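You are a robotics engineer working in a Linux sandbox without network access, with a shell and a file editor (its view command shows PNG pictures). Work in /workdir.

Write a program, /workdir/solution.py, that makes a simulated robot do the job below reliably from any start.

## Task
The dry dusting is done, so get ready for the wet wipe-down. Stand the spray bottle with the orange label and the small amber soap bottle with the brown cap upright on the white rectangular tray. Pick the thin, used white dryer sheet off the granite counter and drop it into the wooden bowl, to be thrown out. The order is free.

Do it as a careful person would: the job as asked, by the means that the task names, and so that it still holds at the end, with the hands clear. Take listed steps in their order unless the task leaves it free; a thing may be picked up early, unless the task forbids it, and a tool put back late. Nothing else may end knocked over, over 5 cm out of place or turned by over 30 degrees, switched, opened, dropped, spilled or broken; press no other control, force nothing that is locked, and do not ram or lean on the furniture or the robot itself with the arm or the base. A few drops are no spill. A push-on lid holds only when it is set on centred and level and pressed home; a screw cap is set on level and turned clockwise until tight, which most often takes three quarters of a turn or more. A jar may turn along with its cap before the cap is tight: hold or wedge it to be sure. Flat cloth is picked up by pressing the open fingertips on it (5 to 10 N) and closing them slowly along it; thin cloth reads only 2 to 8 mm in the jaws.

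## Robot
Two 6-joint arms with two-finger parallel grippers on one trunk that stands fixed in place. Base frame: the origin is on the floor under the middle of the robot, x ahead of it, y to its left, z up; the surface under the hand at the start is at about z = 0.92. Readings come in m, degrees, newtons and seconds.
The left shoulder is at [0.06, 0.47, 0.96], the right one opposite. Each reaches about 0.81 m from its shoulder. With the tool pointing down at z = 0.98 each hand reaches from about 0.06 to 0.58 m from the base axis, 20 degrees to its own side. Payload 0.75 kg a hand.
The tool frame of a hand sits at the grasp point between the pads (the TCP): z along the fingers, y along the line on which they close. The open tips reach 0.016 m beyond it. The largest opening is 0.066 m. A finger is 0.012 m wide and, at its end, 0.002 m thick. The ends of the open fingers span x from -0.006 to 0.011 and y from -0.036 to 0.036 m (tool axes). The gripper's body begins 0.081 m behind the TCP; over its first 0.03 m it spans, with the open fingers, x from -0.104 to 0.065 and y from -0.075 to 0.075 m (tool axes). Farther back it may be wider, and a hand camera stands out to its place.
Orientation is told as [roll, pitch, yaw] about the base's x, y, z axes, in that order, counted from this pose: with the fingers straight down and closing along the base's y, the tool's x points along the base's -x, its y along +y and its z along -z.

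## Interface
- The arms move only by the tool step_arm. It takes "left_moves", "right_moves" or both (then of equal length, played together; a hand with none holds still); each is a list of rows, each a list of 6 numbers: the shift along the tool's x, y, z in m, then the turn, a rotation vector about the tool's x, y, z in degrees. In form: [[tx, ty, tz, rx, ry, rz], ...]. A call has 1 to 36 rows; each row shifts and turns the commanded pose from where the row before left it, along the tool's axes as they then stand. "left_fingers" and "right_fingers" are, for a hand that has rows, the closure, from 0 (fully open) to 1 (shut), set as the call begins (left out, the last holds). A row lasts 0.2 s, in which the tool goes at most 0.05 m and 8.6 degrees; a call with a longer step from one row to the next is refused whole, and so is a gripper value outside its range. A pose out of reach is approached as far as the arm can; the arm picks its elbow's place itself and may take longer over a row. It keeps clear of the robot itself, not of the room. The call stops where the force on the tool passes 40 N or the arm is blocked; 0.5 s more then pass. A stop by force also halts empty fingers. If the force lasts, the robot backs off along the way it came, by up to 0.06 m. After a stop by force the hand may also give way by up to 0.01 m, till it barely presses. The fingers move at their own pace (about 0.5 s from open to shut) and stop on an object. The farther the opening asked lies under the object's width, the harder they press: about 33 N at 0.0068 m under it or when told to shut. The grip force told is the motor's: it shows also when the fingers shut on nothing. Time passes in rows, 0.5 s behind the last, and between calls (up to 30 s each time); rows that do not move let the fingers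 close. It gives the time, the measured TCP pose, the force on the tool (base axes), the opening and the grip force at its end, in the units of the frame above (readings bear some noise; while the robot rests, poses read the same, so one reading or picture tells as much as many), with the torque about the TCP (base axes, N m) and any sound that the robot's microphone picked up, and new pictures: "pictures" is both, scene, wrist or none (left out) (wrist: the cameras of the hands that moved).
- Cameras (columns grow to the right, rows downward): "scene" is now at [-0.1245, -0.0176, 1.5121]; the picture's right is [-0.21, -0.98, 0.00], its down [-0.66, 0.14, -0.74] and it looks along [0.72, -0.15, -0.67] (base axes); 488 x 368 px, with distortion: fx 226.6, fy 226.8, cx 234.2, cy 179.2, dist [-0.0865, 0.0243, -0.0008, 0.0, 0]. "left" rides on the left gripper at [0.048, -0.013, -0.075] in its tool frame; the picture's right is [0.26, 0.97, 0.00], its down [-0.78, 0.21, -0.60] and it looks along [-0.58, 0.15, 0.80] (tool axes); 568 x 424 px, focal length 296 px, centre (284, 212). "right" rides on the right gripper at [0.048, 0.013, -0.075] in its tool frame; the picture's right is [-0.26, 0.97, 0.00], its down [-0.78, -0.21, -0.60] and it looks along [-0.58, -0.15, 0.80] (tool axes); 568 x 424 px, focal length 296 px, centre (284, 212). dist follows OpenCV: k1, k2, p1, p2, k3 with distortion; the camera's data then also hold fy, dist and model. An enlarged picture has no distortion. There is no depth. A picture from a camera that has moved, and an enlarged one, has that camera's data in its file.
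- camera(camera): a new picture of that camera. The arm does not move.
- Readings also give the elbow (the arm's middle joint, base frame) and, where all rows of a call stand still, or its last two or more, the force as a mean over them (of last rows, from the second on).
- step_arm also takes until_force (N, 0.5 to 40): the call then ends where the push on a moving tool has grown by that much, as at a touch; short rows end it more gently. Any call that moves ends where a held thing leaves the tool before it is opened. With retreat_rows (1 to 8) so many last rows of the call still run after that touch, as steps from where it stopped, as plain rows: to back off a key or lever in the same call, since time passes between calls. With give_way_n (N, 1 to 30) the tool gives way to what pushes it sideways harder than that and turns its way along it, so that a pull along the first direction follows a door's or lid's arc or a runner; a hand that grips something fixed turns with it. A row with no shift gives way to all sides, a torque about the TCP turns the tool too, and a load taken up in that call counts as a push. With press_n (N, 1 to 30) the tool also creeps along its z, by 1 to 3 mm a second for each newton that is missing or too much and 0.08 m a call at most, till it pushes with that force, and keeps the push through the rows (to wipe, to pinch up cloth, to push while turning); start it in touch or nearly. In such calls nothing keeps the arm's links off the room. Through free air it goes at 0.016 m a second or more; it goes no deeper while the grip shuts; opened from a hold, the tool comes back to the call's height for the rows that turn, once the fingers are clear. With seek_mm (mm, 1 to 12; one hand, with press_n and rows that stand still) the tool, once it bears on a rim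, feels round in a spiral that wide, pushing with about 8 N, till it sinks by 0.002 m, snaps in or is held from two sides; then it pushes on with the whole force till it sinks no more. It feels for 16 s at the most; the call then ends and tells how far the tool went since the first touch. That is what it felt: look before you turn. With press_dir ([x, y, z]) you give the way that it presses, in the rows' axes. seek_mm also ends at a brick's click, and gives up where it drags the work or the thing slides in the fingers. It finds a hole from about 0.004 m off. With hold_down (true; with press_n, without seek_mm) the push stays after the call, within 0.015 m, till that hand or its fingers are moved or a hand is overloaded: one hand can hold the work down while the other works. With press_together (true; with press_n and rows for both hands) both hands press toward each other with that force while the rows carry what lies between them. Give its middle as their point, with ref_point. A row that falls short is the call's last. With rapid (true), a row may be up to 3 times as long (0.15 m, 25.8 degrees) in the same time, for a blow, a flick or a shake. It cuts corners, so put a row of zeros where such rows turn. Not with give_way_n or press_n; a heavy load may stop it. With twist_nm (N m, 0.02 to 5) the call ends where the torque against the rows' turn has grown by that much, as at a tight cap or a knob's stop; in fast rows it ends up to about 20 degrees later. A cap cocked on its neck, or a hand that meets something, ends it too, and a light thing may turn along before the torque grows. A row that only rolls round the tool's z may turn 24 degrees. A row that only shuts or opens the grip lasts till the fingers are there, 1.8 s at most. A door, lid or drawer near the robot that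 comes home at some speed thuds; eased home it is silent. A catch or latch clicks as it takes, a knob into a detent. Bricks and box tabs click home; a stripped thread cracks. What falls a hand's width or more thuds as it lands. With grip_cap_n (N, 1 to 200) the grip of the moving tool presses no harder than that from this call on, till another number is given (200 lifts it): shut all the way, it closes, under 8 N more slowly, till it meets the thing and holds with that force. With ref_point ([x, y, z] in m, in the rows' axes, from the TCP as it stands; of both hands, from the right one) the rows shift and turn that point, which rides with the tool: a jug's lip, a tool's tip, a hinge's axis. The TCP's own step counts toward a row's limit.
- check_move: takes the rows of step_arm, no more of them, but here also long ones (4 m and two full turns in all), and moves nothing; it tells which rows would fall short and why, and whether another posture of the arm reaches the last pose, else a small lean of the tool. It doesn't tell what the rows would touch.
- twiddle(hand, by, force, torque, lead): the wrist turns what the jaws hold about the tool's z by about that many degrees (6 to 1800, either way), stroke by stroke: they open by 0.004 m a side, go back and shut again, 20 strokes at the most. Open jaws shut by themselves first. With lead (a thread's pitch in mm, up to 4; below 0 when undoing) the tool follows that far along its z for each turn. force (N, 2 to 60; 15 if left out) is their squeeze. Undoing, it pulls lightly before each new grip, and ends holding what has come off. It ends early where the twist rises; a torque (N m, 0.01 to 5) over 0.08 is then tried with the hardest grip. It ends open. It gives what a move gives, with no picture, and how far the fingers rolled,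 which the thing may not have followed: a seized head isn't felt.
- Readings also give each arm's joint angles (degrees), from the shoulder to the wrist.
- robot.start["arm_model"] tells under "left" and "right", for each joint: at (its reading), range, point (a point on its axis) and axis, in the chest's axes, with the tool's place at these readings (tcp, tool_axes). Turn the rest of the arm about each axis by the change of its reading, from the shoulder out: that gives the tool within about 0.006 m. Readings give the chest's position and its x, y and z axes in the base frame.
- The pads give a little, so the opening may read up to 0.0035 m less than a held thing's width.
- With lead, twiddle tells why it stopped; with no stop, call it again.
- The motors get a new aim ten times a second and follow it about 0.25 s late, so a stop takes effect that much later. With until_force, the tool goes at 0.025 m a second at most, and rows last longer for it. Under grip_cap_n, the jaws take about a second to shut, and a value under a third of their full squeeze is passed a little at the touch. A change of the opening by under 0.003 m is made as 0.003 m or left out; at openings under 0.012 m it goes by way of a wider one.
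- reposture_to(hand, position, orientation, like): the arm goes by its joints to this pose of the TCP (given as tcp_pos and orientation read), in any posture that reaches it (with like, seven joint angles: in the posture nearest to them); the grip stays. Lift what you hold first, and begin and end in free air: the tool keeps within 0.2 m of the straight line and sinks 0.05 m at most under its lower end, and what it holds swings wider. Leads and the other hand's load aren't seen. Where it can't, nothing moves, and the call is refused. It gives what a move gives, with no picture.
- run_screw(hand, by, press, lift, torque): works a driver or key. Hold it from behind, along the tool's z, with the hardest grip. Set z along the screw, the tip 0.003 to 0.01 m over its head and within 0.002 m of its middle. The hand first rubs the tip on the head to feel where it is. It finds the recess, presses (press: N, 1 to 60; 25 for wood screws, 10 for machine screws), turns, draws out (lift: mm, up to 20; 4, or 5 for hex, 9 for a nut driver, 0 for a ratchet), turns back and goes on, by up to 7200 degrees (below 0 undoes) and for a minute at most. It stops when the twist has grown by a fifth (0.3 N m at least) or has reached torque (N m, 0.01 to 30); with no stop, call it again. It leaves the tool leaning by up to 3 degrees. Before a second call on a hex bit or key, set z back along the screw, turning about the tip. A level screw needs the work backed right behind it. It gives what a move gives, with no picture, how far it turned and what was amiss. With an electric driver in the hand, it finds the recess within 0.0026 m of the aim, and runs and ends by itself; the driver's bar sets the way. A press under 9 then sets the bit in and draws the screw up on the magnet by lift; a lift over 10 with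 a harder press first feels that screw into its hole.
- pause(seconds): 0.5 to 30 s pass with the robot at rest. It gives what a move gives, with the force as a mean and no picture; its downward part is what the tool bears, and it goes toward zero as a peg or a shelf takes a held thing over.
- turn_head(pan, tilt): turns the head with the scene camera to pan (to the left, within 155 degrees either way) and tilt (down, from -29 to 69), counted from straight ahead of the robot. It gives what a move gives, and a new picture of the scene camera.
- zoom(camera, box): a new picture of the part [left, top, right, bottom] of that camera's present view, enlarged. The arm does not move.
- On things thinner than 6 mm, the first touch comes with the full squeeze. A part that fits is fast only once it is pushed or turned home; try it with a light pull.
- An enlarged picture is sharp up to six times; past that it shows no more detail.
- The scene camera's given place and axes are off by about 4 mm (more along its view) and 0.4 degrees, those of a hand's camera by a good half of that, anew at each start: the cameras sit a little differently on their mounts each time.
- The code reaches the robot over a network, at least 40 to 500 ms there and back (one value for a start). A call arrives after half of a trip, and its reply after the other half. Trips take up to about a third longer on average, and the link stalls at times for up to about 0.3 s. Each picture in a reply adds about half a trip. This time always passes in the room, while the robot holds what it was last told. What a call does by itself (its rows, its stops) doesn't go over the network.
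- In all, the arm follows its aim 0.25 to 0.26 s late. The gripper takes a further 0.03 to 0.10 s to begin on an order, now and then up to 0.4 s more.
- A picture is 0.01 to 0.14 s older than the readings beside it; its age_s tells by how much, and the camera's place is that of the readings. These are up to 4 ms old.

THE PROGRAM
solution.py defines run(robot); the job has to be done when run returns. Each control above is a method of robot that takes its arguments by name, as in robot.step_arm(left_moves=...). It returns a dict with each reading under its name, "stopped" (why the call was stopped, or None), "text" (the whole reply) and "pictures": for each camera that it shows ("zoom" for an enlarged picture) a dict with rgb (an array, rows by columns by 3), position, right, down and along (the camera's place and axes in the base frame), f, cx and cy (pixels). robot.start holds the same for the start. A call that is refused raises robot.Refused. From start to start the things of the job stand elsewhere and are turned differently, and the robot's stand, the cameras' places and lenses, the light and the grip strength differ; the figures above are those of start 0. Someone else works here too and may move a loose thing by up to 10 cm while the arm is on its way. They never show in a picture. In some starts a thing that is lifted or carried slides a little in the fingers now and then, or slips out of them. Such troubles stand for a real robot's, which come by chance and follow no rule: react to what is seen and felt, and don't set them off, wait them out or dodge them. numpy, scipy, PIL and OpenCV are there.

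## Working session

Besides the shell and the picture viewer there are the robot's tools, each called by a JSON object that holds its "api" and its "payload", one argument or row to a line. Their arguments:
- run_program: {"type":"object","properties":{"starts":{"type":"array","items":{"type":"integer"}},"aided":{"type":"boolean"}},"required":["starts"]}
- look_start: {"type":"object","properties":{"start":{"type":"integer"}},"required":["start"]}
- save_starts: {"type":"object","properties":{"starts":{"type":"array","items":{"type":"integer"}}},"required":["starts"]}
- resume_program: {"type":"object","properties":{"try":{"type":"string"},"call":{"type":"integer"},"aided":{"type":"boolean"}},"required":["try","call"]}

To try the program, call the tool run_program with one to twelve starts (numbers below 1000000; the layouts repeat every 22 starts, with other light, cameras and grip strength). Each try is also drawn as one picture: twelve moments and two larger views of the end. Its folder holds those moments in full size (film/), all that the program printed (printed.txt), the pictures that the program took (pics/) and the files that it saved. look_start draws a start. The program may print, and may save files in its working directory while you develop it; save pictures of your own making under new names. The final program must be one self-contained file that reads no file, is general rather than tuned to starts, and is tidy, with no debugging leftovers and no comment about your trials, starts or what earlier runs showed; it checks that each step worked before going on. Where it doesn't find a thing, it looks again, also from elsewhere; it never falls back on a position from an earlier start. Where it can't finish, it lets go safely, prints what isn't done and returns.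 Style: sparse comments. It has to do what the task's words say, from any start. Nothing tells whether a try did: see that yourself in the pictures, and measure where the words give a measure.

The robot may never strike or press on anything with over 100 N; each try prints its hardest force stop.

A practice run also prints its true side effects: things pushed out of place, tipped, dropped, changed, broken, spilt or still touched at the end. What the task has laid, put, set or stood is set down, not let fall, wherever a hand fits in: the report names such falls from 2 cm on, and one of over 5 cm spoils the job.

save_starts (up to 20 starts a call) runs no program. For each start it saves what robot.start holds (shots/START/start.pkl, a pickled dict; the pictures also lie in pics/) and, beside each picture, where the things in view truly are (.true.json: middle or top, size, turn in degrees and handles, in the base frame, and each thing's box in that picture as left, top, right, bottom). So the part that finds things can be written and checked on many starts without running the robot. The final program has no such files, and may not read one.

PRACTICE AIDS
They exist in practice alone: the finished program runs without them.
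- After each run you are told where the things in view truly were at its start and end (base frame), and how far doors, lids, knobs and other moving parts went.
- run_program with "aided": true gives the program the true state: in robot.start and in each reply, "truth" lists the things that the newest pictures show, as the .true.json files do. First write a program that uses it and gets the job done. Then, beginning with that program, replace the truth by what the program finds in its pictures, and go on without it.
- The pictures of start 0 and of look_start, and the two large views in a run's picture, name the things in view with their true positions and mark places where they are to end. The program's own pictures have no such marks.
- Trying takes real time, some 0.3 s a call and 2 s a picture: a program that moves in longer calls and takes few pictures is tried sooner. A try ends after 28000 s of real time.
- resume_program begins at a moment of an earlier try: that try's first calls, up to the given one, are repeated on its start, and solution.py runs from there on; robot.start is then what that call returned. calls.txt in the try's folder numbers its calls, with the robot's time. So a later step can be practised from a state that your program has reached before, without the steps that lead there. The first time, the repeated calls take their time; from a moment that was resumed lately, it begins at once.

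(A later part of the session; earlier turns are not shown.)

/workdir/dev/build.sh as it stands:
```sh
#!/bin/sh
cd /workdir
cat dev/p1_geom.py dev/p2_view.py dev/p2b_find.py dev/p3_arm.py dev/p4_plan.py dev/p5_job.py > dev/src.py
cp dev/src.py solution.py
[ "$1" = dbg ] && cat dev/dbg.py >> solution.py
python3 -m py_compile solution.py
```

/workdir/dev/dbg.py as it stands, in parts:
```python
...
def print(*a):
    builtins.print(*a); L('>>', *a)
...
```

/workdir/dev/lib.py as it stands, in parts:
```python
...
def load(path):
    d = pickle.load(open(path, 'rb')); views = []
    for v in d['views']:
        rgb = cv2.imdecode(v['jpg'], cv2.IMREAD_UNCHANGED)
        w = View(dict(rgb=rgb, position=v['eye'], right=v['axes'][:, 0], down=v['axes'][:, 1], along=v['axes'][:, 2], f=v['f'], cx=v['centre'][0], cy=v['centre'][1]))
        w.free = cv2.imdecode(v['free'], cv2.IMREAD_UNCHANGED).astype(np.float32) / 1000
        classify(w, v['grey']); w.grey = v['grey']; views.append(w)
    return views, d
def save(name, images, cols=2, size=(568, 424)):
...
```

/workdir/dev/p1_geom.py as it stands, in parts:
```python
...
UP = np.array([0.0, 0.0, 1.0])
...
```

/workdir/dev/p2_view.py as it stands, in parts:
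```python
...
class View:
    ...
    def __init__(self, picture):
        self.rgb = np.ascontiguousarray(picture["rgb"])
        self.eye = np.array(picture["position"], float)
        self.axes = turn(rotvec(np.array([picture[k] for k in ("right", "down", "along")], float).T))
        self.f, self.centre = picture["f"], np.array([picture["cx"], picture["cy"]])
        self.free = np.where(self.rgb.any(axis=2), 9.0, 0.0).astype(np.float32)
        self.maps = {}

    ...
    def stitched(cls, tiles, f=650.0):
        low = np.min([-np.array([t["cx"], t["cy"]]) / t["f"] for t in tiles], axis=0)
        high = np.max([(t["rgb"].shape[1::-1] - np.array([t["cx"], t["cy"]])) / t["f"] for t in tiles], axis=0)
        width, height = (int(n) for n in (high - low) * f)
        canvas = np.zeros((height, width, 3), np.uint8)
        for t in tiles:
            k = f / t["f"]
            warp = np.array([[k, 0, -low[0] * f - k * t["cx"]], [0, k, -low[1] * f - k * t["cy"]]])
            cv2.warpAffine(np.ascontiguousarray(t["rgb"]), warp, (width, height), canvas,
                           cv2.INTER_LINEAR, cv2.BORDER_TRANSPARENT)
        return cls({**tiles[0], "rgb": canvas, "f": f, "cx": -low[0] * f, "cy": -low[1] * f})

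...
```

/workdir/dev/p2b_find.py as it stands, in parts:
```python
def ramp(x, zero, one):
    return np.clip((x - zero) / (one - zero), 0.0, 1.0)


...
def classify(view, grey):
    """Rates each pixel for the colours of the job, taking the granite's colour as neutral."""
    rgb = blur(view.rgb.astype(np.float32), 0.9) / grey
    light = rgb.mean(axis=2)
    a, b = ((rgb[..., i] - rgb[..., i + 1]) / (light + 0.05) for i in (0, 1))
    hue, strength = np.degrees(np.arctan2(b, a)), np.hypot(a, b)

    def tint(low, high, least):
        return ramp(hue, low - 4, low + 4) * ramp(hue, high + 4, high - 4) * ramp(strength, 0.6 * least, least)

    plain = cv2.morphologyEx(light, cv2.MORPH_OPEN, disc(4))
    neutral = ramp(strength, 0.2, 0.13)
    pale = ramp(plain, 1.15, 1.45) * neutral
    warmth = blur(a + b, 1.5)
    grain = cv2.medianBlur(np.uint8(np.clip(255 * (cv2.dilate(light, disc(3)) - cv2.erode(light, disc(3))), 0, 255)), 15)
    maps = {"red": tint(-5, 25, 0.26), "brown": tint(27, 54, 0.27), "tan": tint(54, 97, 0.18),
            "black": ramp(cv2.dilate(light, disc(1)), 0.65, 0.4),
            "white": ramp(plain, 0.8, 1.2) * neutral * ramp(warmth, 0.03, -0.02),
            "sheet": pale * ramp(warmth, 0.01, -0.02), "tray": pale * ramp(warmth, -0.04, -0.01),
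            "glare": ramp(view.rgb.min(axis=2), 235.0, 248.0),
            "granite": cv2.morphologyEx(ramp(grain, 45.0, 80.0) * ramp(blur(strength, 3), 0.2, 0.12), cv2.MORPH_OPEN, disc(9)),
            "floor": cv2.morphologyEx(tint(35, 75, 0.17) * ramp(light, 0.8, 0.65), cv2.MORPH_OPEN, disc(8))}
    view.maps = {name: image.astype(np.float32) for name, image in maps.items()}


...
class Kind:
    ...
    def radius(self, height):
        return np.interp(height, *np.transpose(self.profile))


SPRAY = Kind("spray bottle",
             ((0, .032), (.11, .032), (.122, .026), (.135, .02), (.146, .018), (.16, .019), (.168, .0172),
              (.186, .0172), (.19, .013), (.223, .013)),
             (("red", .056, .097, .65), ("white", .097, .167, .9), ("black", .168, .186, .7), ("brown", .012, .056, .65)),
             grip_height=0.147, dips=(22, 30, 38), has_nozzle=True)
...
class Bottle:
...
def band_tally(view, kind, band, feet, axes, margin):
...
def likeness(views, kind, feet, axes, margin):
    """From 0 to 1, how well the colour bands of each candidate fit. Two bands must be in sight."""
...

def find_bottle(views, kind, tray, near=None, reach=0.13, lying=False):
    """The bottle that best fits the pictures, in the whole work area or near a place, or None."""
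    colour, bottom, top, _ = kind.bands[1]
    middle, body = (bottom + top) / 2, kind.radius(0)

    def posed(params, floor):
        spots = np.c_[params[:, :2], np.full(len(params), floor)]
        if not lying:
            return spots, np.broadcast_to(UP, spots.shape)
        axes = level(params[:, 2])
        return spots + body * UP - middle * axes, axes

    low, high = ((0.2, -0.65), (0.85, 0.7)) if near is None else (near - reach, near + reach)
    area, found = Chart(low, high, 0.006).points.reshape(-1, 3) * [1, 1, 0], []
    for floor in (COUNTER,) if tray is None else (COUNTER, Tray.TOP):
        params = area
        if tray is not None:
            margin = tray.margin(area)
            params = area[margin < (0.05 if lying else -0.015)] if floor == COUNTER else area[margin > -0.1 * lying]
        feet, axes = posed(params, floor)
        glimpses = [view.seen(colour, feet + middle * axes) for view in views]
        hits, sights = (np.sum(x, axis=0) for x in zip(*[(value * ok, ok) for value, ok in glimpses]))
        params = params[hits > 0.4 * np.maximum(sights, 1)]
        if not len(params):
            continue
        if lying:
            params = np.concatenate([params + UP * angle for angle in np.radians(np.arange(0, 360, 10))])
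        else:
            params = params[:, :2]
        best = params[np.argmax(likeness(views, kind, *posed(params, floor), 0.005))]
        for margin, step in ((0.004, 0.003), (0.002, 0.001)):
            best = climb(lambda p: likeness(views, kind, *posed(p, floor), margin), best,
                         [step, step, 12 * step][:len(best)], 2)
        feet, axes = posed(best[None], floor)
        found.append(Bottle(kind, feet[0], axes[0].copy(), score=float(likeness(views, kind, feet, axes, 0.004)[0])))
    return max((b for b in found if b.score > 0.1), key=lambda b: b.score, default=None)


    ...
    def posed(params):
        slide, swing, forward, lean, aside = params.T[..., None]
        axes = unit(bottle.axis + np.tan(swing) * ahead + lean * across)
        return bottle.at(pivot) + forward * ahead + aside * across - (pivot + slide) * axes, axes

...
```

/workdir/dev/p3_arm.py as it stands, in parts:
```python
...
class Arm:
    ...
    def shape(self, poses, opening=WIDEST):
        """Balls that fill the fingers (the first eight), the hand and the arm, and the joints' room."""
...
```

View /workdir/pics/a.png

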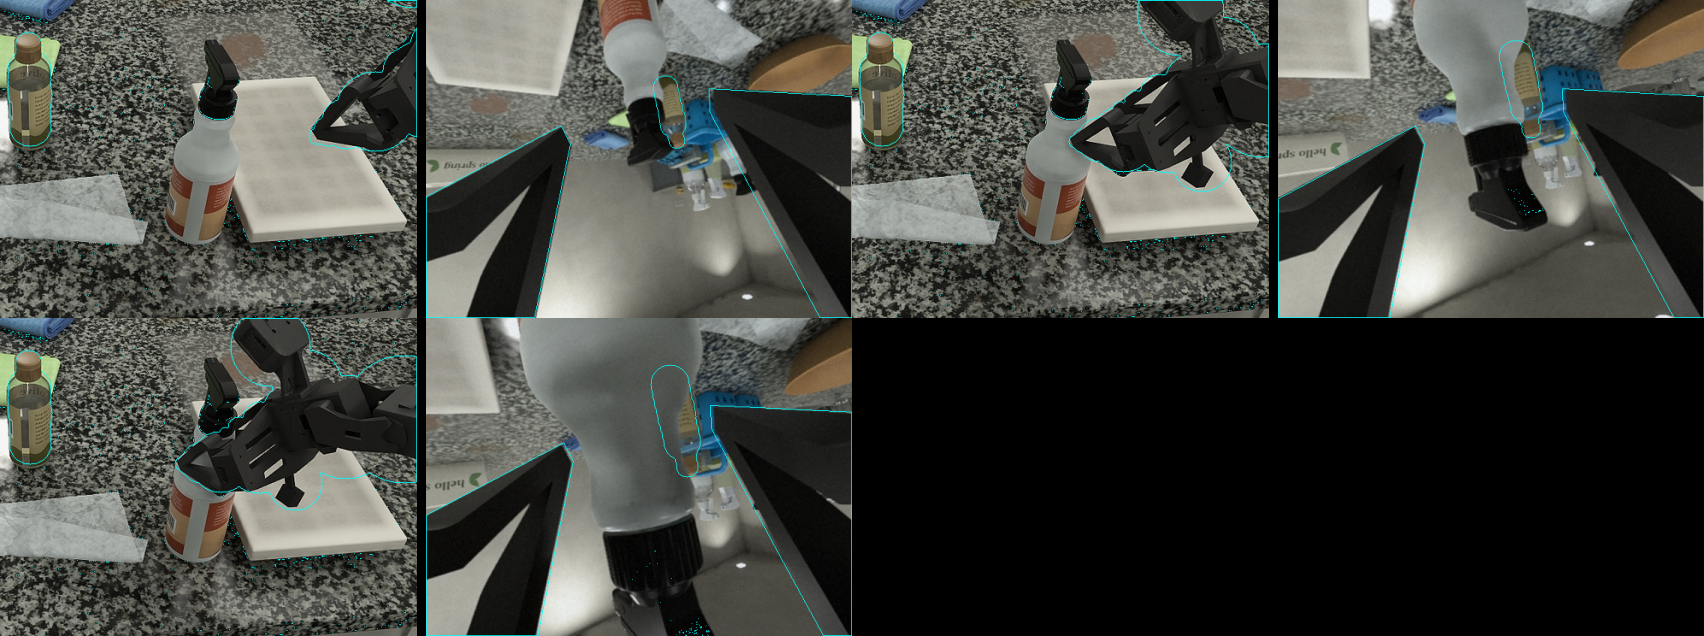

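View /workdir/pics/b.png

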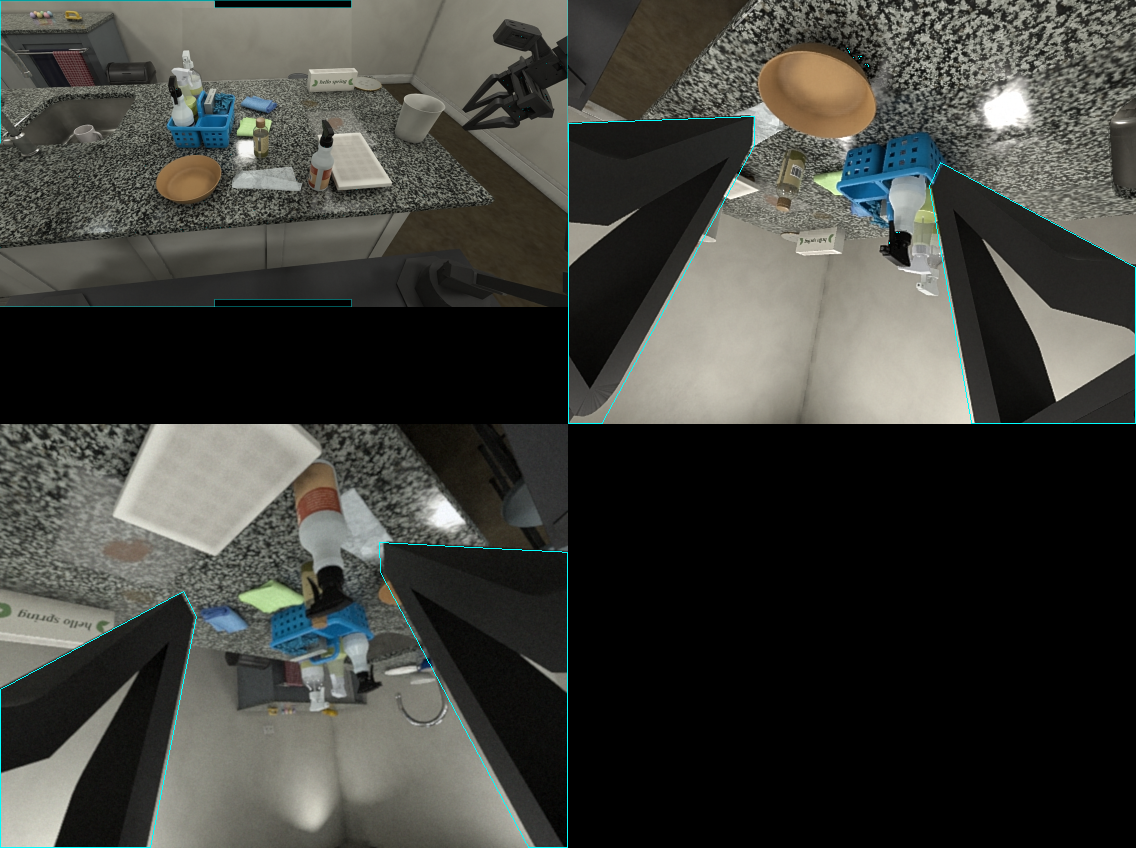

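```bash
cd /workdir/dev && cat > t13.py <<'EOF'
from lib import *
for n in (14, 17, 21):
    views, d = load(glob.glob(f'/workdir/runs/005_start0/v{n:03d}_*.pkl')[0])
    foot = np.array([[0.3895, -0.22, 0.92]]); ax = UP[None]
    for band in SPRAY.bands:
        print(n, band[0], [band_tally(v, SPRAY, band, foot, ax, 0.004).ravel().round(2) for v in views])
    print(likeness(views, SPRAY, foot, ax, 0.004), find_bottle(views, SPRAY, None, foot[0]))
    print(views[1].grey)
save('a', [views[0].maps['white'], views[1].maps['white'], views[0].maps['red'], views[1].maps['black']])
EOF
python3 t13.py
```

```text
14 red [array([0.61, 1.  , 0.  , 1.  ]), array([0.36, 0.8 , 0.  , 0.8 ])]
14 white [array([0.92, 1.  , 0.07, 1.  ]), array([0.94, 1.  , 0.11, 1.  ])]
14 black [array([0.89, 1.  , 0.2 , 1.  ]), array([0.98, 1.  , 0.23, 1.  ])]
14 brown [array([0.42, 1.  , 0.07, 1.  ]), array([0.1 , 0.27, 0.03, 0.3 ])]
[0.8369] Bottle(kind=Kind(name='spray bottle', profile=((0, 0.032), (0.11, 0.032), (0.122, 0.026), (0.135, 0.02), (0.146, 0.018), (0.16, 0.019), (0.168, 0.0172), (0.186, 0.0172), (0.19, 0.013), (0.223, 0.013)), bands=(('red', 0.056, 0.097, 0.65), ('white', 0.097, 0.167, 0.9), ('black', 0.168, 0.186, 0.7), ('brown', 0.012, 0.056, 0.65)), grip_height=0.147, dips=(22, 30, 38), has_nozzle=True), foot=array([ 0.3895, -0.22  ,  0.92  ]), axis=array([0., 0., 1.]), nozzle=None, score=0.8368670221148754)
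[ 98.509  101.574   94.7031]
17 red [array([0.61, 1.  , 0.01, 1.  ]), array([0.  , 0.1 , 0.  , 0.17])]
17 white [array([0.78, 0.87, 0.06, 0.8 ]), array([0.77, 0.8 , 0.01, 0.77])]
17 black [array([0.89, 1.  , 0.2 , 1.  ]), array([1.  , 1.  , 0.14, 1.  ])]
17 brown [array([0.43, 1.  , 0.07, 1.  ]), array([0., 0., 0., 0.])]
[0.8724] Bottle(kind=Kind(name='spray bottle', profile=((0, 0.032), (0.11, 0.032), (0.122, 0.026), (0.135, 0.02), (0.146, 0.018), (0.16, 0.019), (0.168, 0.0172), (0.186, 0.0172), (0.19, 0.013), (0.223, 0.013)), bands=(('red', 0.056, 0.097, 0.65), ('white', 0.097, 0.167, 0.9), ('black', 0.168, 0.186, 0.7), ('brown', 0.012, 0.056, 0.65)), grip_height=0.147, dips=(22, 30, 38), has_nozzle=True), foot=array([ 0.389, -0.22 ,  0.92 ]), axis=array([0., 0., 1.]), nozzle=None, score=0.8745967545582091)
[110.0049 112.5348 104.9699]
21 red [array([0.61, 0.97, 0.01, 1.  ]), array([0.  , 0.13, 0.  , 0.17])]
21 white [array([0.3 , 0.4 , 0.04, 0.53]), array([0.26, 0.8 , 0.08, 0.73])]
21 black [array([0.76, 0.87, 0.37, 0.7 ]), array([1.  , 1.  , 0.18, 1.  ])]
21 brown [array([0.43, 1.  , 0.07, 1.  ]), array([0., 0., 0., 0.])]
[0.6926] Bottle(kind=Kind(name='spray bottle', profile=((0, 0.032), (0.11, 0.032), (0.122, 0.026), (0.135, 0.02), (0.146, 0.018), (0.16, 0.019), (0.168, 0.0172), (0.186, 0.0172), (0.19, 0.013), (0.223, 0.013)), bands=(('red', 0.056, 0.097, 0.65), ('white', 0.097, 0.167, 0.9), ('black', 0.168, 0.186, 0.7), ('brown', 0.012, 0.056, 0.65)), grip_height=0.147, dips=(22, 30, 38), has_nozzle=True), foot=array([ 0.352 , -0.2485,  0.92  ]), axis=array([0., 0., 1.]), nozzle=None, score=0.31876104152789997)
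[109.1254 110.6962 103.3002]
```

```bash
cd /workdir/dev && python3 - <<'EOF'
import re
s = open('p2b_find.py').read()
s = s.replace('''    colour, bottom, top, _ = kind.bands[1]
    middle, body = (bottom + top) / 2, kind.radius(0)
''', '''    middle, body = kind.height / 2, kind.radius(0)
''')
old = s[s.index("        feet, axes = posed(params, floor)\n        glimpses"):s.index("        best = params[np.argmax(likeness(views, kind, *posed(params, floor), 0.005))]")]
new = '''        if lying:
            params = np.concatenate([params + UP * angle for angle in np.radians(np.arange(0, 360, 10))])
        else:
            params = params[:, :2]
        params = params[np.argsort(-glimpse(views, kind, *posed(params, floor)))[:1500]]
        if not len(params):
            continue
'''
s = s.replace(old, new)
s = s.replace('''def find_bottle(''', '''def glimpse(views, kind, feet, axes):
    """A quick rating by the colour at the middle of each band."""
    rating = 0.0
    for colour, low, high, _ in kind.bands:
        seen = [view.seen(colour, feet + (low + high) / 2 * axes) for view in views]
        rating = rating + (0.1 + sum(value * ok for value, ok in seen)) / (0.3 + sum(ok for _, ok in seen))
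    return rating


def find_bottle(''')
s = s.replace('"white": ramp(plain, 0.8, 1.2) * neutral', '"white": ramp(plain, 0.65, 1.0) * neutral')
open('p2b_find.py', 'w').write(s)
s = open('p2_view.py').read()
s = s.replace('self.free = np.where(self.rgb.any(axis=2), 9.0, 0.0).astype(np.float32)', 'self.free = np.full(self.rgb.shape[:2], 9.0, np.float32)')
s = s.replace('canvas = np.zeros((height, width, 3), np.uint8)', 'canvas = np.zeros((height, width, 4), np.uint8)')
s = s.replace('cv2.warpAffine(np.ascontiguousarray(t["rgb"]), warp, (width, height), canvas,', 'cv2.warpAffine(cv2.cvtColor(t["rgb"], cv2.COLOR_RGB2RGBA), warp, (width, height), canvas,')
s = s.replace('''        return cls({**tiles[0], "rgb": canvas, "f": f, "cx": -low[0] * f, "cy": -low[1] * f})''',
'''        view = cls({**tiles[0], "rgb": canvas[..., :3], "f": f, "cx": -low[0] * f, "cy": -low[1] * f})
        view.free[canvas[..., 3] == 0] = 0.0
        return view''')
open('p2_view.py', 'w').write(s)
EOF
./build.sh dbg; python3 t13.py | grep Bottle | sed 's/kind=.*has_nozzle=True)//'; cat t11.py; time python3 t11.py
```

```text
[0.8337] Bottle(, foot=array([ 0.3895, -0.22  ,  0.92  ]), axis=array([0., 0., 1.]), nozzle=None, score=0.833690760098728)
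[0.8697] Bottle(, foot=array([ 0.389, -0.22 ,  0.92 ]), axis=array([0., 0., 1.]), nozzle=None, score=0.8692390380942119)
[0.7494] Bottle(, foot=array([ 0.389, -0.22 ,  0.92 ]), axis=array([0., 0., 1.]), nozzle=None, score=0.7539240356330161)
import pickle,time,json
for f in ('p1_geom','p2_view','p2b_find'): exec(open(f'dev/{f}.py').read())
ims=[]
for s in (1,10,18,5):
    d=pickle.load(open(f'runs/004_start{s}/data.pkl','rb')); T=d['truth']; t=time.time()
    sc=View.stitched(d['tiles']); G=Granite(sc); mount={}; hands=[]
    for name,side,pic,p,R in d['wrist']:
        if name=='survey':
            v=View(pic); mount[side]=mount_error(v,Pose(p,R)); v.eye=v.eye+R@mount[side]; hands.append((v,p,G.match(v)))
    fx=G.align(hands,True); print(s,'mount',{k:(m*1000).round(1).tolist() for k,m in mount.items()},'fix',(fx[:,:3]*1000).round(1).tolist(),np.degrees(fx[0,3:]).round(2),round(time.time()-t,2))
    sc.move(sc.eye,fx[0,:3],turn(fx[0,3:])); G=Granite(sc)
    m=(np.abs(G.points[:,1])<0.5)&(G.points[:,0]>0.32)&(G.points[:,0]<0.8)
    classify(sc,granite_colour(sc,G.points[m])); W=[]
    for name,side,pic,p,R in d['wrist']:
        v=View(pic); v.eye=v.eye+R@mount[side]; cover_fingers(v,Pose(p,R),WIDEST); mt=G.match(v); g=granite_colour(v,mt[0]); f=G.align([(v,p,mt)])[1]; v.move(p,f[:3],turn(f[3:])); classify(v,g); W.append((name,side,v))
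    views=[sc]+[v for n,_,v in W if n=='survey']; t=time.time()
    e=lambda p,n:((p-T[n]['centre'])[:2]*1000).round(1)
    sp=find_bottle(views,SPRAY,find_tray(views[:1])); sp.nozzle=nozzle_way(views,sp)
    for n,side,v in W:
        if n!='survey':
            k=SOAP if n=='soap bottle' else SPRAY; b=find_bottle([v],k,None,near=np.array(T[n]['centre'])); print('     near',n,side,None if b is None else (e(b.foot,n),round(b.score,2), np.degrees(bearing(nozzle_way([v],b))).round() if k is SPRAY else ''))
    for v in views: v.cover_balls(sp.balls())
    tray=find_tray(views[:1]); bowl=find_bowl(sc); so=find_bottle(views,SOAP,tray)
    print('   tray',e(tray.middle,'decor riser'),round(np.degrees(tray.yaw),1),round(tray.score,2),'bowl',e(bowl.middle,'wooden bowl'),round(bowl.score,2),'spray',e(sp.foot,'surface spray bottle'),round(sp.score,2),np.degrees(bearing(sp.nozzle)).round(),'soap',e(so.foot,'soap bottle'),round(so.score,2),round(time.time()-t,2))
    t=time.time(); l=find_bottle(views,SOAP,tray,lying=True); print('   lying soap',l and l.score,round(time.time()-t,2))
    for v in views: v.cover_balls(so.balls()); v.cover_hull(tray.corners(),np.linalg.norm(tray.middle-v.eye)-.15)
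    sh=find_sheet(sc); print('   sheet',e(sh.middle,'used dryer sheet'),round(sh.area,4))
    sc.cover_hull(sh.points,0); sc.cover_hull(np.r_[bowl.ring(.097),bowl.ring(.06,.052)],0)
    C=find_clutter(views); im=sc.rgb.copy(); im[sc.maps['granite']<0.5,2]=200; im[sc.free<9]//=2
    H=np.zeros((34,84))
    for x,y,z,r in C: i,j=int(round((x-.3)/.02)),int(round((y+.8)/.02)); H[i,j]=max(H[i,j],z-COUNTER)
    Hm=cv2.resize(np.uint8(H[::-1,::-1]*900),(840,340),interpolation=0)
    ims.append(np.hstack([cv2.resize(im[60:-130],(840,340)),np.dstack([Hm]*3)]))
cv2.imwrite('pics/a.png',np.vstack(ims[:3])[...,::-1])Traceback (most recent call last):
  File "/workdir/dev/t11.py", line 2, in <module>
    for f in ('p1_geom','p2_view','p2b_find'): exec(open(f'dev/{f}.py').read())
                                                    ~~~~^^^^^^^^^^^^^^^
FileNotFoundError: [Errno 2] No such file or directory: 'dev/p1_geom.py'

real	0m0.030s
user	0m0.030s
sys	0m0.000s
```

View /workdir/pics/a.png

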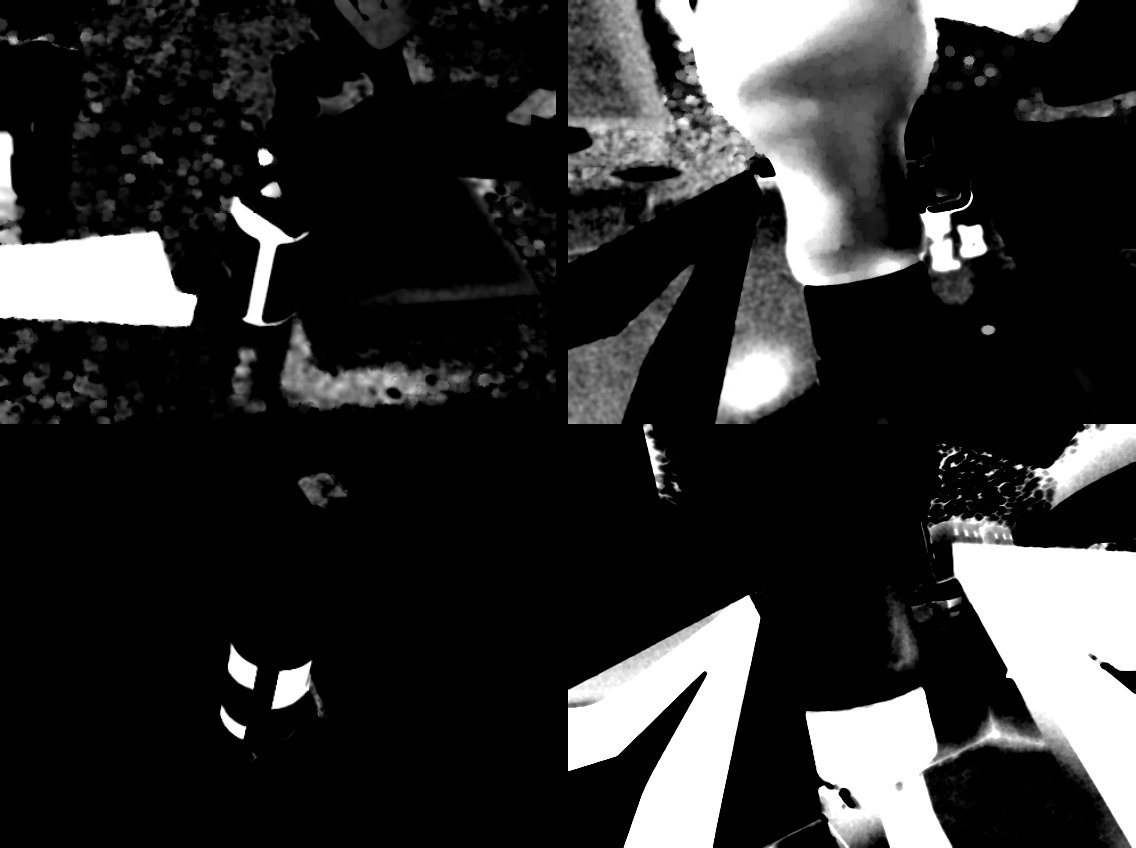

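```bash
cd /workdir && time python3 dev/t11.py
```

```text
1 mount {'left': [0.5, 0.2, 2.3], 'right': [-1.2, 1.5, 4.0]} fix [[4.1, 5.2, -0.4], [-5.7, -4.5, 3.5], [1.6, -0.7, 2.8]] [0.15 0.13 0.06] 0.89
     near soap bottle left (array([0.5, 2.5]), 0.91, '')
     near soap bottle left (array([1., 2.]), 0.98, '')
     near surface spray bottle right (array([0. , 3.5]), 0.85, np.float64(4.0))
     near surface spray bottle right (array([ -6.5, -10.5]), 0.87, np.float64(14.0))
   tray [ 5.  -0.5] -0.1 1.0 bowl [0. 2.] 1.0 spray [2.5 1.5] 0.81 -176.0 soap [1.5 1.5] 0.83 1.1
   lying soap 0.5734878973188113 0.6
   sheet [ 4.4 -6.3] 0.0182
10 mount {'left': [-2.3, 1.2, 1.5], 'right': [1.5, -0.8, -2.0]} fix [[-3.2, -4.0, -1.5], [3.3, 2.7, -2.4], [-0.1, 1.2, 0.9]] [ 0.21 -0.06 -0.15] 0.87
     near soap bottle left (array([-3.5, -1.5]), 1.02, '')
     near soap bottle left (array([-4. , -0.5]), 0.9, '')
     near surface spray bottle right (array([-3., -4.]), 0.99, np.float64(4.0))
     near surface spray bottle right (array([-5. , -6.5]), 0.97, np.float64(4.0))
   tray [ 1.8 -2.2] -0.3 0.98 bowl [-2. -4.] 1.0 spray [ 0.5 -0.5] 0.76 -176.0 soap [-0.5 -3. ] 0.87 0.98
   lying soap 0.4195380174230149 0.63
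   sheet [  2.4 -10.6] 0.0182
18 mount {'left': [2.5, -0.5, -1.2], 'right': [2.8, -0.2, -0.2]} fix [[1.8, -1.0, -1.9], [-3.5, -0.8, 2.3], [1.7, 1.8, 3.9]] [ 0.2   0.76 -0.1 ] 0.76
     near surface spray bottle right (array([ 0., -4.]), 0.57, np.float64(4.0))
     near surface spray bottle right (array([-6.5, -8. ]), 0.91, np.float64(4.0))
   tray [  1.  -10.2] -0.6 0.86 bowl [-1. -6.] 1.0 spray [-1.5 -8.5] 0.71 174.0 soap [-1. -8.] 1.03 0.91
   lying soap 0.3422414475834564 0.61
   sheet [  1.2 -13.7] 0.0185
5 mount {'left': [-1.8, 1.8, 1.5], 'right': [0.5, 1.0, 1.8]} fix [[1.3, 3.5, -3.3], [-3.6, -1.2, 4.0], [2.3, -2.3, 1.4]] [ 0.27 -0.07 -0.02] 0.69
     near soap bottle left (array([2., 6.]), 0.94, '')
     near soap bottle left (array([3.5, 6.5]), 0.64, '')
     near surface spray bottle right (array([1.5, 6. ]), 1.01, np.float64(4.0))
     near surface spray bottle right (array([1. , 5.5]), 0.95, np.float64(4.0))
   tray [6.3 1.8] 0.7 0.93 bowl [-2.  6.] 1.0 spray [2.  1.5] 0.7 -176.0 soap [4.  6.5] 0.92 1.09
   lying soap 0.33693995021496703 0.62
   sheet [ 3.9 -3. ] 0.0189
real	0m17.014s
user	0m22.244s
sys	0m1.063s
```

{"api": "run_program", "payload": {
  "starts": [0]
}}

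```text
start 0: the program crashed; ended at 139 s after 115 calls; force stops 0; side effects: none; picture: runs/006_start0/film.png
truly, at the start (base frame, m): surface spray bottle middle [0.39, -0.22, 1.011], turned 180.0 degrees; decor riser top [0.47, -0.35, 0.959], turned 0.0 degrees; soap bottle middle [0.553, -0.05, 0.99], turned 75.0 degrees; used dryer sheet middle [0.421, -0.054, 0.925], its own corners [[0.389, -0.168, 0.933], [0.48, -0.151, 0.92], [0.442, 0.027, 0.955], [0.461, 0.018, 0.932]], 62% lying open; wooden bowl middle [0.42, 0.177, 0.946], turned 12.0 degrees; surface spray head middle [0.396, -0.22, 1.039], turned 180.0 degrees; surface spray trigger middle [0.418, -0.22, 1.103], turned to -0.0 degrees (shut 0.0, open 17.0); surface spray nozzle middle [0.431, -0.22, 1.131], turned to -0.0 degrees (shut -90.0, open 0.0); decor riser middle [0.47, -0.35, 0.94], turned 0.0 degrees; flip lid middle [0.553, -0.05, 1.067], turned to -0.0 degrees (shut 0.0, open 150.0); cap middle [0.553, -0.05, 1.055], turned 75.0 degrees; window spray nozzle middle [0.596, 0.214, 1.166], turned to -0.0 degrees (shut -90.0, open 0.0); window spray trigger middle [0.611, 0.215, 1.137], turned to -0.0 degrees (shut 0.0, open 17.0); window spray head middle [0.64, 0.217, 1.061], turned 4.0 degrees
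truly, at the end (base frame, m): surface spray bottle middle [0.527, -0.349, 1.051], turned 158.0 degrees; soap bottle middle [0.421, -0.351, 1.03], turned 54.0 degrees; used dryer sheet middle [0.424, 0.197, 0.948], its own corners [[0.442, 0.107, 0.942], [0.498, 0.171, 0.961], [0.441, 0.226, 0.982], [0.449, 0.223, 0.971]], 37% lying open; wooden bowl middle [0.42, 0.177, 0.946], turned 12.0 degrees; flip lid middle [0.421, -0.351, 1.107], turned to -0.0 degrees (shut 0.0, open 150.0); cap middle [0.421, -0.351, 1.095], turned 54.0 degrees; surface spray head middle [0.533, -0.352, 1.079], turned 158.0 degrees; surface spray trigger middle [0.553, -0.36, 1.143], turned to -0.0 degrees (shut 0.0, open 17.0); decor riser middle [0.47, -0.35, 0.94], turned 0.0 degrees; window spray nozzle middle [0.596, 0.214, 1.166], turned to -0.0 degrees (shut -90.0, open 0.0); window spray trigger middle [0.611, 0.215, 1.137], turned to -0.0 degrees (shut 0.0, open 17.0)
truly, parts that move: surface spray trigger turns from 0 (shut) to 17 (open) degrees: -0 at the start, -0 to -0 on the way, -0 at the end; surface spray nozzle turns from -90 (shut) to 0 (open) degrees: -0 at the start, -0 to -0 on the way, -0 at the end; flip lid turns from 0 (shut) to 150 (open) degrees: -0 at the start, -0 to -0 on the way, -0 at the end; window spray nozzle turns from -90 (shut) to 0 (open) degrees: -0 at the start, -0 to -0 on the way, -0 at the end; window spray trigger turns from 0 (shut) to 17 (open) degrees: -0 at the start, -0 to -0 on the way, -0 at the end; box flap turns from 0 (shut) to 170 (open) degrees: -0 at the start, -0 to -0 on the way, -0 at the end; degreaser spray trigger turns from 0 (shut) to 17 (open) degrees: -0 at the start, -0 to -0 on the way, -0 at the end
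right hand takes the spray bottle
right hand takes the soap bottle
left hand takes the dryer sheet
Traceback (most recent call last):
  File "solution.py", line 1288, in run
    Job(robot).run()
    ~~~~~~~~~~~~~~^^
  File "solution.py", line 1279, in run
    self.discard_sheet()
    ~~~~~~~~~~~~~~~~~~^^
  File "solution.py", line 1236, in discard_sheet
    plan = plan_pinch(self.arms, self.sheet, self.bowl, space)
  File "solution.py", line 958, in plan_pinch
    flat, plans = cKDTree(sheet.points[:, :2]), []
                          ^^^^^^^^^^^^
AttributeError: 'NoneType' object has no attribute 'points'
```

```bash
cd /workdir && cut -c1-260 runs/006_start0/log.txt | sed -n 9,200p
```

```text
[11 8s] >> right hand takes the spray bottle
[12 14s]   step right 7 {} [0.2935, -0.2905, 1.1618] F [1.4, -1.3, 8.4] w 0.066 0.0  
[14 14s]   hand right off [-0.8  0.4  2.9] twist [ 0.7 -1.2 -5.7] true [ 0.2927 -0.2901  1.1647]
[14 14s] confirm spray bottle foot [ 0.3895 -0.22    0.92  ] axis [0. 0. 1.] noz [1.   0.06 0.  ] s 0.84
[15 17s]   step right 9 {} [0.3547, -0.2454, 1.0965] F [-0.7, 2.5, 8.1] w 0.066 0.1  
[17 17s]   hand right off [-2.4  2.3  3.6] twist [-0.  -1.1 -6.2] true [ 0.3523 -0.2431  1.1001]
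[17 17s] confirm spray bottle foot [ 0.389 -0.22   0.92 ] axis [0. 0. 1.] noz [1.   0.06 0.  ] s 0.86
[18 20s]   step right 9 {} [0.3892, -0.2238, 1.0561] F [-10.5, -7.1, -4.7] w 0.066 0.1  
[19 21s]   step right 1 {} [0.3925, -0.2224, 1.061] F [-8.2, -5.5, -4.4] w 0.066 0.1  
[20 22s]   step right 1 {} [0.393, -0.2219, 1.063] F [-6.0, -5.9, -8.1] w 0.066 0.1  
[22 22s]   hand right off [-3.4  3.9  3.5] twist [-0.2 -1.2 -6.3] true [ 0.3896 -0.218   1.0665]
[22 22s] confirm spray bottle foot [ 0.3885 -0.22    0.92  ] axis [0. 0. 1.] noz [1.   0.06 0.  ] s 0.75
[23 24s]   step right 5 {'grip_cap_n': 40, 'right_fingers': 1.0} [0.3936, -0.2217, 1.0646] F [-1.4, -0.5, 0.6] w 0.0364 33.7  
[23 24s] took spray bottle foot [ 0.1188 -0.0007  0.0885] axis [-0.79 -0.   -0.61] noz [-0.51 -0.55  0.66] s 0.75
[24 27s]   step right 8 {} [0.3954, -0.2197, 1.1186] F [1.3, 1.0, -13.8] w 0.0364 33.0  
[25 28s]   step right 2 {} [0.3932, -0.2205, 1.1333] F [1.0, 1.3, -12.8] w 0.0364 33.0  
[27 28s]   hand right off [-2.3  2.3  3.1] twist [ 0.1 -1.2 -6.1] true [ 0.3909 -0.2182  1.1364]
[27 28s] hold spray bottle foot [0.1173 0.0001 0.0888] axis [-0.79  0.   -0.62] noz [-0.52 -0.55  0.66] s 0.78
[28 33s]   step right 19 {} [0.5297, -0.3574, 1.1495] F [5.5, 1.4, 5.1] w 0.0362 32.8  
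[30 33s]   hand right off [-2.1  2.2  3.5] twist [ 0.2 -1.  -6.2] true [ 0.5276 -0.3552  1.153 ]
[30 33s] hold spray bottle foot [ 0.1181 -0.0014  0.0894] axis [-0.79  0.01 -0.61] noz [-0.52 -0.55  0.66] s 0.98
[31 35s]   step right 6 {} [0.5286, -0.3545, 1.1193] F [1.8, -1.3, 5.2] w 0.0362 32.8  
[32 36s]   step right 1 {} [0.5295, -0.3541, 1.1156] F [2.7, -1.2, 5.6] w 0.0362 32.6  
[33 38s]   step right 5 {} [0.5298, -0.3529, 1.1051] F [-4.2, 0.5, 1.5] w 0.0362 32.4  
[34 39s]   step right 2 {} [0.5308, -0.3528, 1.1048] F [5.5, 1.8, 11.8] w 0.0362 32.3  
[35 40s]   step right 3 {'right_fingers': 0.0} [0.5301, -0.3535, 1.1001] F [2.5, -1.7, 6.1] w 0.066 0.0  
[36 43s]   step right 11 {} [0.4572, -0.3725, 1.1495] F [11.1, 3.3, 3.1] w 0.066 0.0  
[37 44s]   step right 3 {'right_fingers': 0.0} [0.457, -0.3727, 1.1493] F [10.0, 2.9, 3.3] w 0.066 0.1  
[38 47s]   step right 9 {} [0.2495, -0.4458, 1.2547] F [1.5, 2.5, -9.1] w 0.066 0.2  
[46 47s]   hand left off [-2.5  4.6  1.1] twist [0.2 0.8 0.8] true [0.247  0.4458 1.2606]
[46 47s]   hand right off [-2.3 -0.9 -1.1] twist [ 1.3  0.7 -4.6] true [ 0.2472 -0.4467  1.2536]
[46 47s] LOOK tray Tray(middle=array([ 0.4715, -0.3525,  0.959 ]), yaw=np.float64(-0.006), score=0.8365890458076293) bowl Bowl(middle=array([0.418, 0.18 , 0.972]), score=1.0) sheet (array([ 0.4227, -0.0599,  0.926 ]), np.float64(0.0186)) clutter 2817 
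     spray bottle foot [ 0.5305 -0.351   0.959 ] axis [0. 0. 1.] noz [ 0.81 -0.59  0.  ] s 0.81
     soap bottle foot [ 0.5555 -0.05    0.92  ] axis [0. 0. 1.] noz None s 0.85
[46 47s] PLAN ('right', 'soap bottle', np.float64(0.17), 'z', array([ 0.55,  0.47, -0.69]), 'to', array([ 0.4175, -0.3522,  0.959 ]), array([ 0.68,  0.22, -0.69]))
[46 47s] >> right hand takes the soap bottle
[47 54s]   step right 15 {} [0.459, -0.1268, 1.0883] F [-11.6, -11.6, -5.5] w 0.066 0.2  
[49 54s]   hand right off [-2.   3.8  3. ] twist [ 0.5 -1.2 -6. ] true [ 0.457  -0.123   1.0913]
[49 54s] confirm soap bottle foot [ 0.5525 -0.0485  0.92  ] axis [0. 0. 1.] noz None s 1.02
[50 57s]   step right 9 {} [0.5247, -0.0765, 1.033] F [-14.4, -12.6, -4.2] w 0.066 0.1  
[52 57s]   hand right off [-3.   5.2  3. ] twist [ 0.1 -1.1 -6.2] true [ 0.5217 -0.0713  1.036 ]
[52 57s] confirm soap bottle foot [ 0.551  -0.0485  0.92  ] axis [0. 0. 1.] noz None s 0.94
[53 60s]   step right 9 {} [0.5545, -0.0503, 0.9963] F [-17.6, -13.0, -2.5] w 0.066 0.0  
[54 61s]   step right 1 {} [0.5565, -0.0519, 0.9951] F [8.0, 8.4, 5.4] w 0.066 0.1  
[55 62s]   step right 1 {} [0.5564, -0.0552, 0.9899] F [12.3, 9.7, 4.5] w 0.066 0.1  
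[56 62s]   step right 1 {} [0.554, -0.053, 0.9891] F [10.6, 8.0, 0.7] w 0.066 0.0  
[57 63s]   step right 1 {} [0.554, -0.0537, 0.9887] F [18.1, 13.6, 1.5] w 0.066 0.1  
[59 63s]   hand right off [-3.6  6.3  2.9] twist [ 0.2 -1.2 -6.2] true [ 0.5504 -0.0474  0.9916]
[59 63s] confirm soap bottle foot [ 0.5515 -0.0485  0.92  ] axis [0. 0. 1.] noz None s 0.91
[60 66s]   step right 5 {'grip_cap_n': 40, 'right_fingers': 1.0} [0.5538, -0.0541, 0.9888] F [19.1, 14.5, 2.0] w 0.0486 32.7  
[60 66s] took soap bottle foot [ 0.0507 -0.0011  0.0507] axis [-0.71 -0.   -0.7 ] noz None s 0.91
[61 68s]   step right 8 {} [0.553, -0.0543, 1.0434] F [-1.7, -2.6, -11.5] w 0.0486 33.2  
[62 69s]   step right 2 {} [0.5535, -0.0541, 1.0564] F [-0.9, -1.4, -11.4] w 0.0486 32.5  
[64 69s]   hand right off [-2.3  4.9  3.2] twist [ 0.4 -1.2 -5.9] true [ 0.5512 -0.0492  1.0596]
[64 69s] hold soap bottle foot [0.0522 0.0002 0.0506] axis [-0.73 -0.01 -0.69] noz None s 0.91
[65 76s]   step right 26 {} [0.4179, -0.3575, 1.0693] F [13.0, 4.4, 3.4] w 0.0486 33.1  
[67 76s]   hand right off [-2.1  1.4  2.7] twist [ 0.1 -1.1 -6.4] true [ 0.4158 -0.3561  1.072 ]
[67 76s] hold soap bottle foot [0.0522 0.0023 0.0513] axis [-0.73 -0.02 -0.69] noz None s 1.02
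[68 78s]   step right 5 {} [0.4177, -0.3576, 1.0505] F [0.1, -1.6, 5.7] w 0.0486 33.7  
[69 79s]   step right 2 {} [0.4186, -0.354, 1.0415] F [-2.0, 1.3, 2.3] w 0.0486 33.1  
[70 80s]   step right 5 {} [0.4189, -0.3531, 1.0296] F [1.5, -0.7, 10.6] w 0.0486 33.3  
[71 81s]   step right 2 {} [0.4197, -0.3532, 1.0291] F [2.3, -0.2, 13.9] w 0.0486 32.6  
[72 83s]   step right 3 {'right_fingers': 0.0} [0.4187, -0.3541, 1.0232] F [1.2, -1.5, 6.2] w 0.0656 0.1  
[73 86s]   step right 11 {} [0.3493, -0.3758, 1.0779] F [2.0, -0.7, -9.9] w 0.0656 0.0  
[74 87s]   step right 3 {'right_fingers': 0.0} [0.3487, -0.3758, 1.0792] F [3.1, -0.6, -9.4] w 0.0656 0.0  
[75 89s]   step right 8 {} [0.2472, -0.4427, 1.2611] F [-4.6, 5.4, -14.1] w 0.0656 0.0  
[83 89s]   hand left off [-2.5  4.4  1.2] twist [0.3 0.8 0.8] true [0.2463 0.4455 1.261 ]
[83 89s]   hand right off [-2.3 -0.4 -0.8] twist [ 1.3  0.6 -4.6] true [ 0.2449 -0.4431  1.2603]
[83 89s] LOOK tray Tray(middle=array([ 0.4708, -0.3522,  0.959 ]), yaw=np.float64(-0.006), score=0.9060451533830943) bowl Bowl(middle=array([0.418, 0.18 , 0.972]), score=1.0) sheet (array([ 0.4229, -0.0599,  0.926 ]), np.float64(0.0186)) clutter 3261 
     spray bottle foot [ 0.53  -0.351  0.959] axis [0. 0. 1.] noz [ 0.81 -0.59  0.  ] s 0.78
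     soap bottle foot [ 0.4205 -0.3495  0.959 ] axis [0. 0. 1.] noz None s 1.08
[83 89s] PLAN None
[83 89s] >> left hand takes the dryer sheet
[84 98s]   step left 20 {} [0.4168, -0.0472, 1.0197] F [-13.4, 20.6, -6.6] w 0.066 0.0  ['left hand out of reach, approached as far as the arm can: row 20 (row 20: the arm is stretched; short by 0.005 m and 0.0 degrees)']
[86 98s]   hand left off [-0.5  3.7  0.5] twist [-0.3  0.3  0.9] true [ 0.4163 -0.0435  1.0202]
[87 101s]   step left 10 {} [0.4236, -0.0648, 0.9538] F [0.8, -1.4, 6.3] w 0.066 0.0  
[88 102s]   step left 1 {} [0.4232, -0.0645, 0.9407] F [8.7, -13.3, 5.3] w 0.066 0.0  
[89 103s]   step left 1 {} [0.4231, -0.0645, 0.9402] F [18.2, -25.9, 6.7] w 0.066 0.0  
[90 104s]   step left 2 {} [0.4221, -0.063, 0.943] F [16.1, -25.4, 5.2] w 0.066 0.2  
[91 105s]   step left 1 {} [0.4224, -0.0632, 0.9432] F [6.7, -10.8, -0.8] w 0.066 0.1  
[92 107s]   step left 10 {'press_n': 7} [0.4242, -0.0655, 0.9399] F [17.7, -26.1, 12.9] w 0.066 0.1  
[93 114s]   step left 12 {'grip_cap_n': 7, 'press_n': 7, 'left_fingers': 1.0} [0.4263, -0.0683, 0.9399] F [14.1, -20.1, 21.2] w 0.002 7.7  
[94 115s]   step left 2 {'grip_cap_n': 200, 'left_fingers': 1.0} [0.4263, -0.0682, 0.9399] F [-0.9, 1.1, 13.0] w 0.0019 33.2  
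[95 119s]   step left 15 {} [0.3954, -0.0233, 1.0768] F [-10.3, 13.4, -11.2] w 0.0019 33.2  
[97 119s]   hand left off [0.  3.9 1.2] twist [-0.3  0.4  0.9] true [ 0.3954 -0.0194  1.078 ]
[98 123s]   step left 15 {} [0.4154, 0.1791, 1.1253] F [-19.4, 14.9, -15.9] w 0.0019 32.9  
[100 123s]   hand left off [-0.2  4.7  2.2] twist [-0.4  0.4  0.8] true [0.4152 0.1838 1.1275]
[101 128s]   step left 19 {} [0.4218, 0.1765, 0.9764] F [5.1, -3.9, 5.9] w 0.0019 33.1  
[103 128s]   hand left off [-0.7  4.1  1. ] twist [-0.4  0.3  1.2] true [0.4211 0.1806 0.9774]
[104 131s]   step left 4 {'left_fingers': 0.0} [0.421, 0.1768, 0.9765] F [-9.6, 7.4, -5.2] w 0.066 0.0  
[105 134s]   step left 11 {} [0.4185, 0.1769, 1.1131] F [-18.0, 15.8, -15.2] w 0.066 0.1  
[106 135s]   step left 3 {'left_fingers': 0.0} [0.4185, 0.1768, 1.1134] F [-14.9, 13.3, -11.8] w 0.066 0.1  
[107 138s]   step left 12 {} [0.256, 0.44, 1.2534] F [1.8, -1.2, -9.6] w 0.066 0.1  
[115 138s]   hand left off [-2.5  4.3  1. ] twist [0.2 0.9 0.8] true [0.2535 0.4443 1.2544]
[115 138s]   hand right off [-2.4 -0.8 -0.7] twist [ 1.2  0.6 -4.6] true [ 0.2451 -0.4442  1.2628]
[115 138s] LOOK tray Tray(middle=array([ 0.4708, -0.3522,  0.959 ]), yaw=np.float64(-0.006), score=0.8988310091568593) bowl Bowl(middle=array([0.418, 0.18 , 0.972]), score=0.875) sheet None clutter 3429 
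     spray bottle foot [ 0.5305 -0.351   0.959 ] axis [0. 0. 1.] noz [ 0.81 -0.59  0.  ] s 0.80
     soap bottle foot [ 0.4205 -0.3495  0.959 ] axis [0. 0. 1.] noz None s 1.09
[115 138s] PLAN None
```

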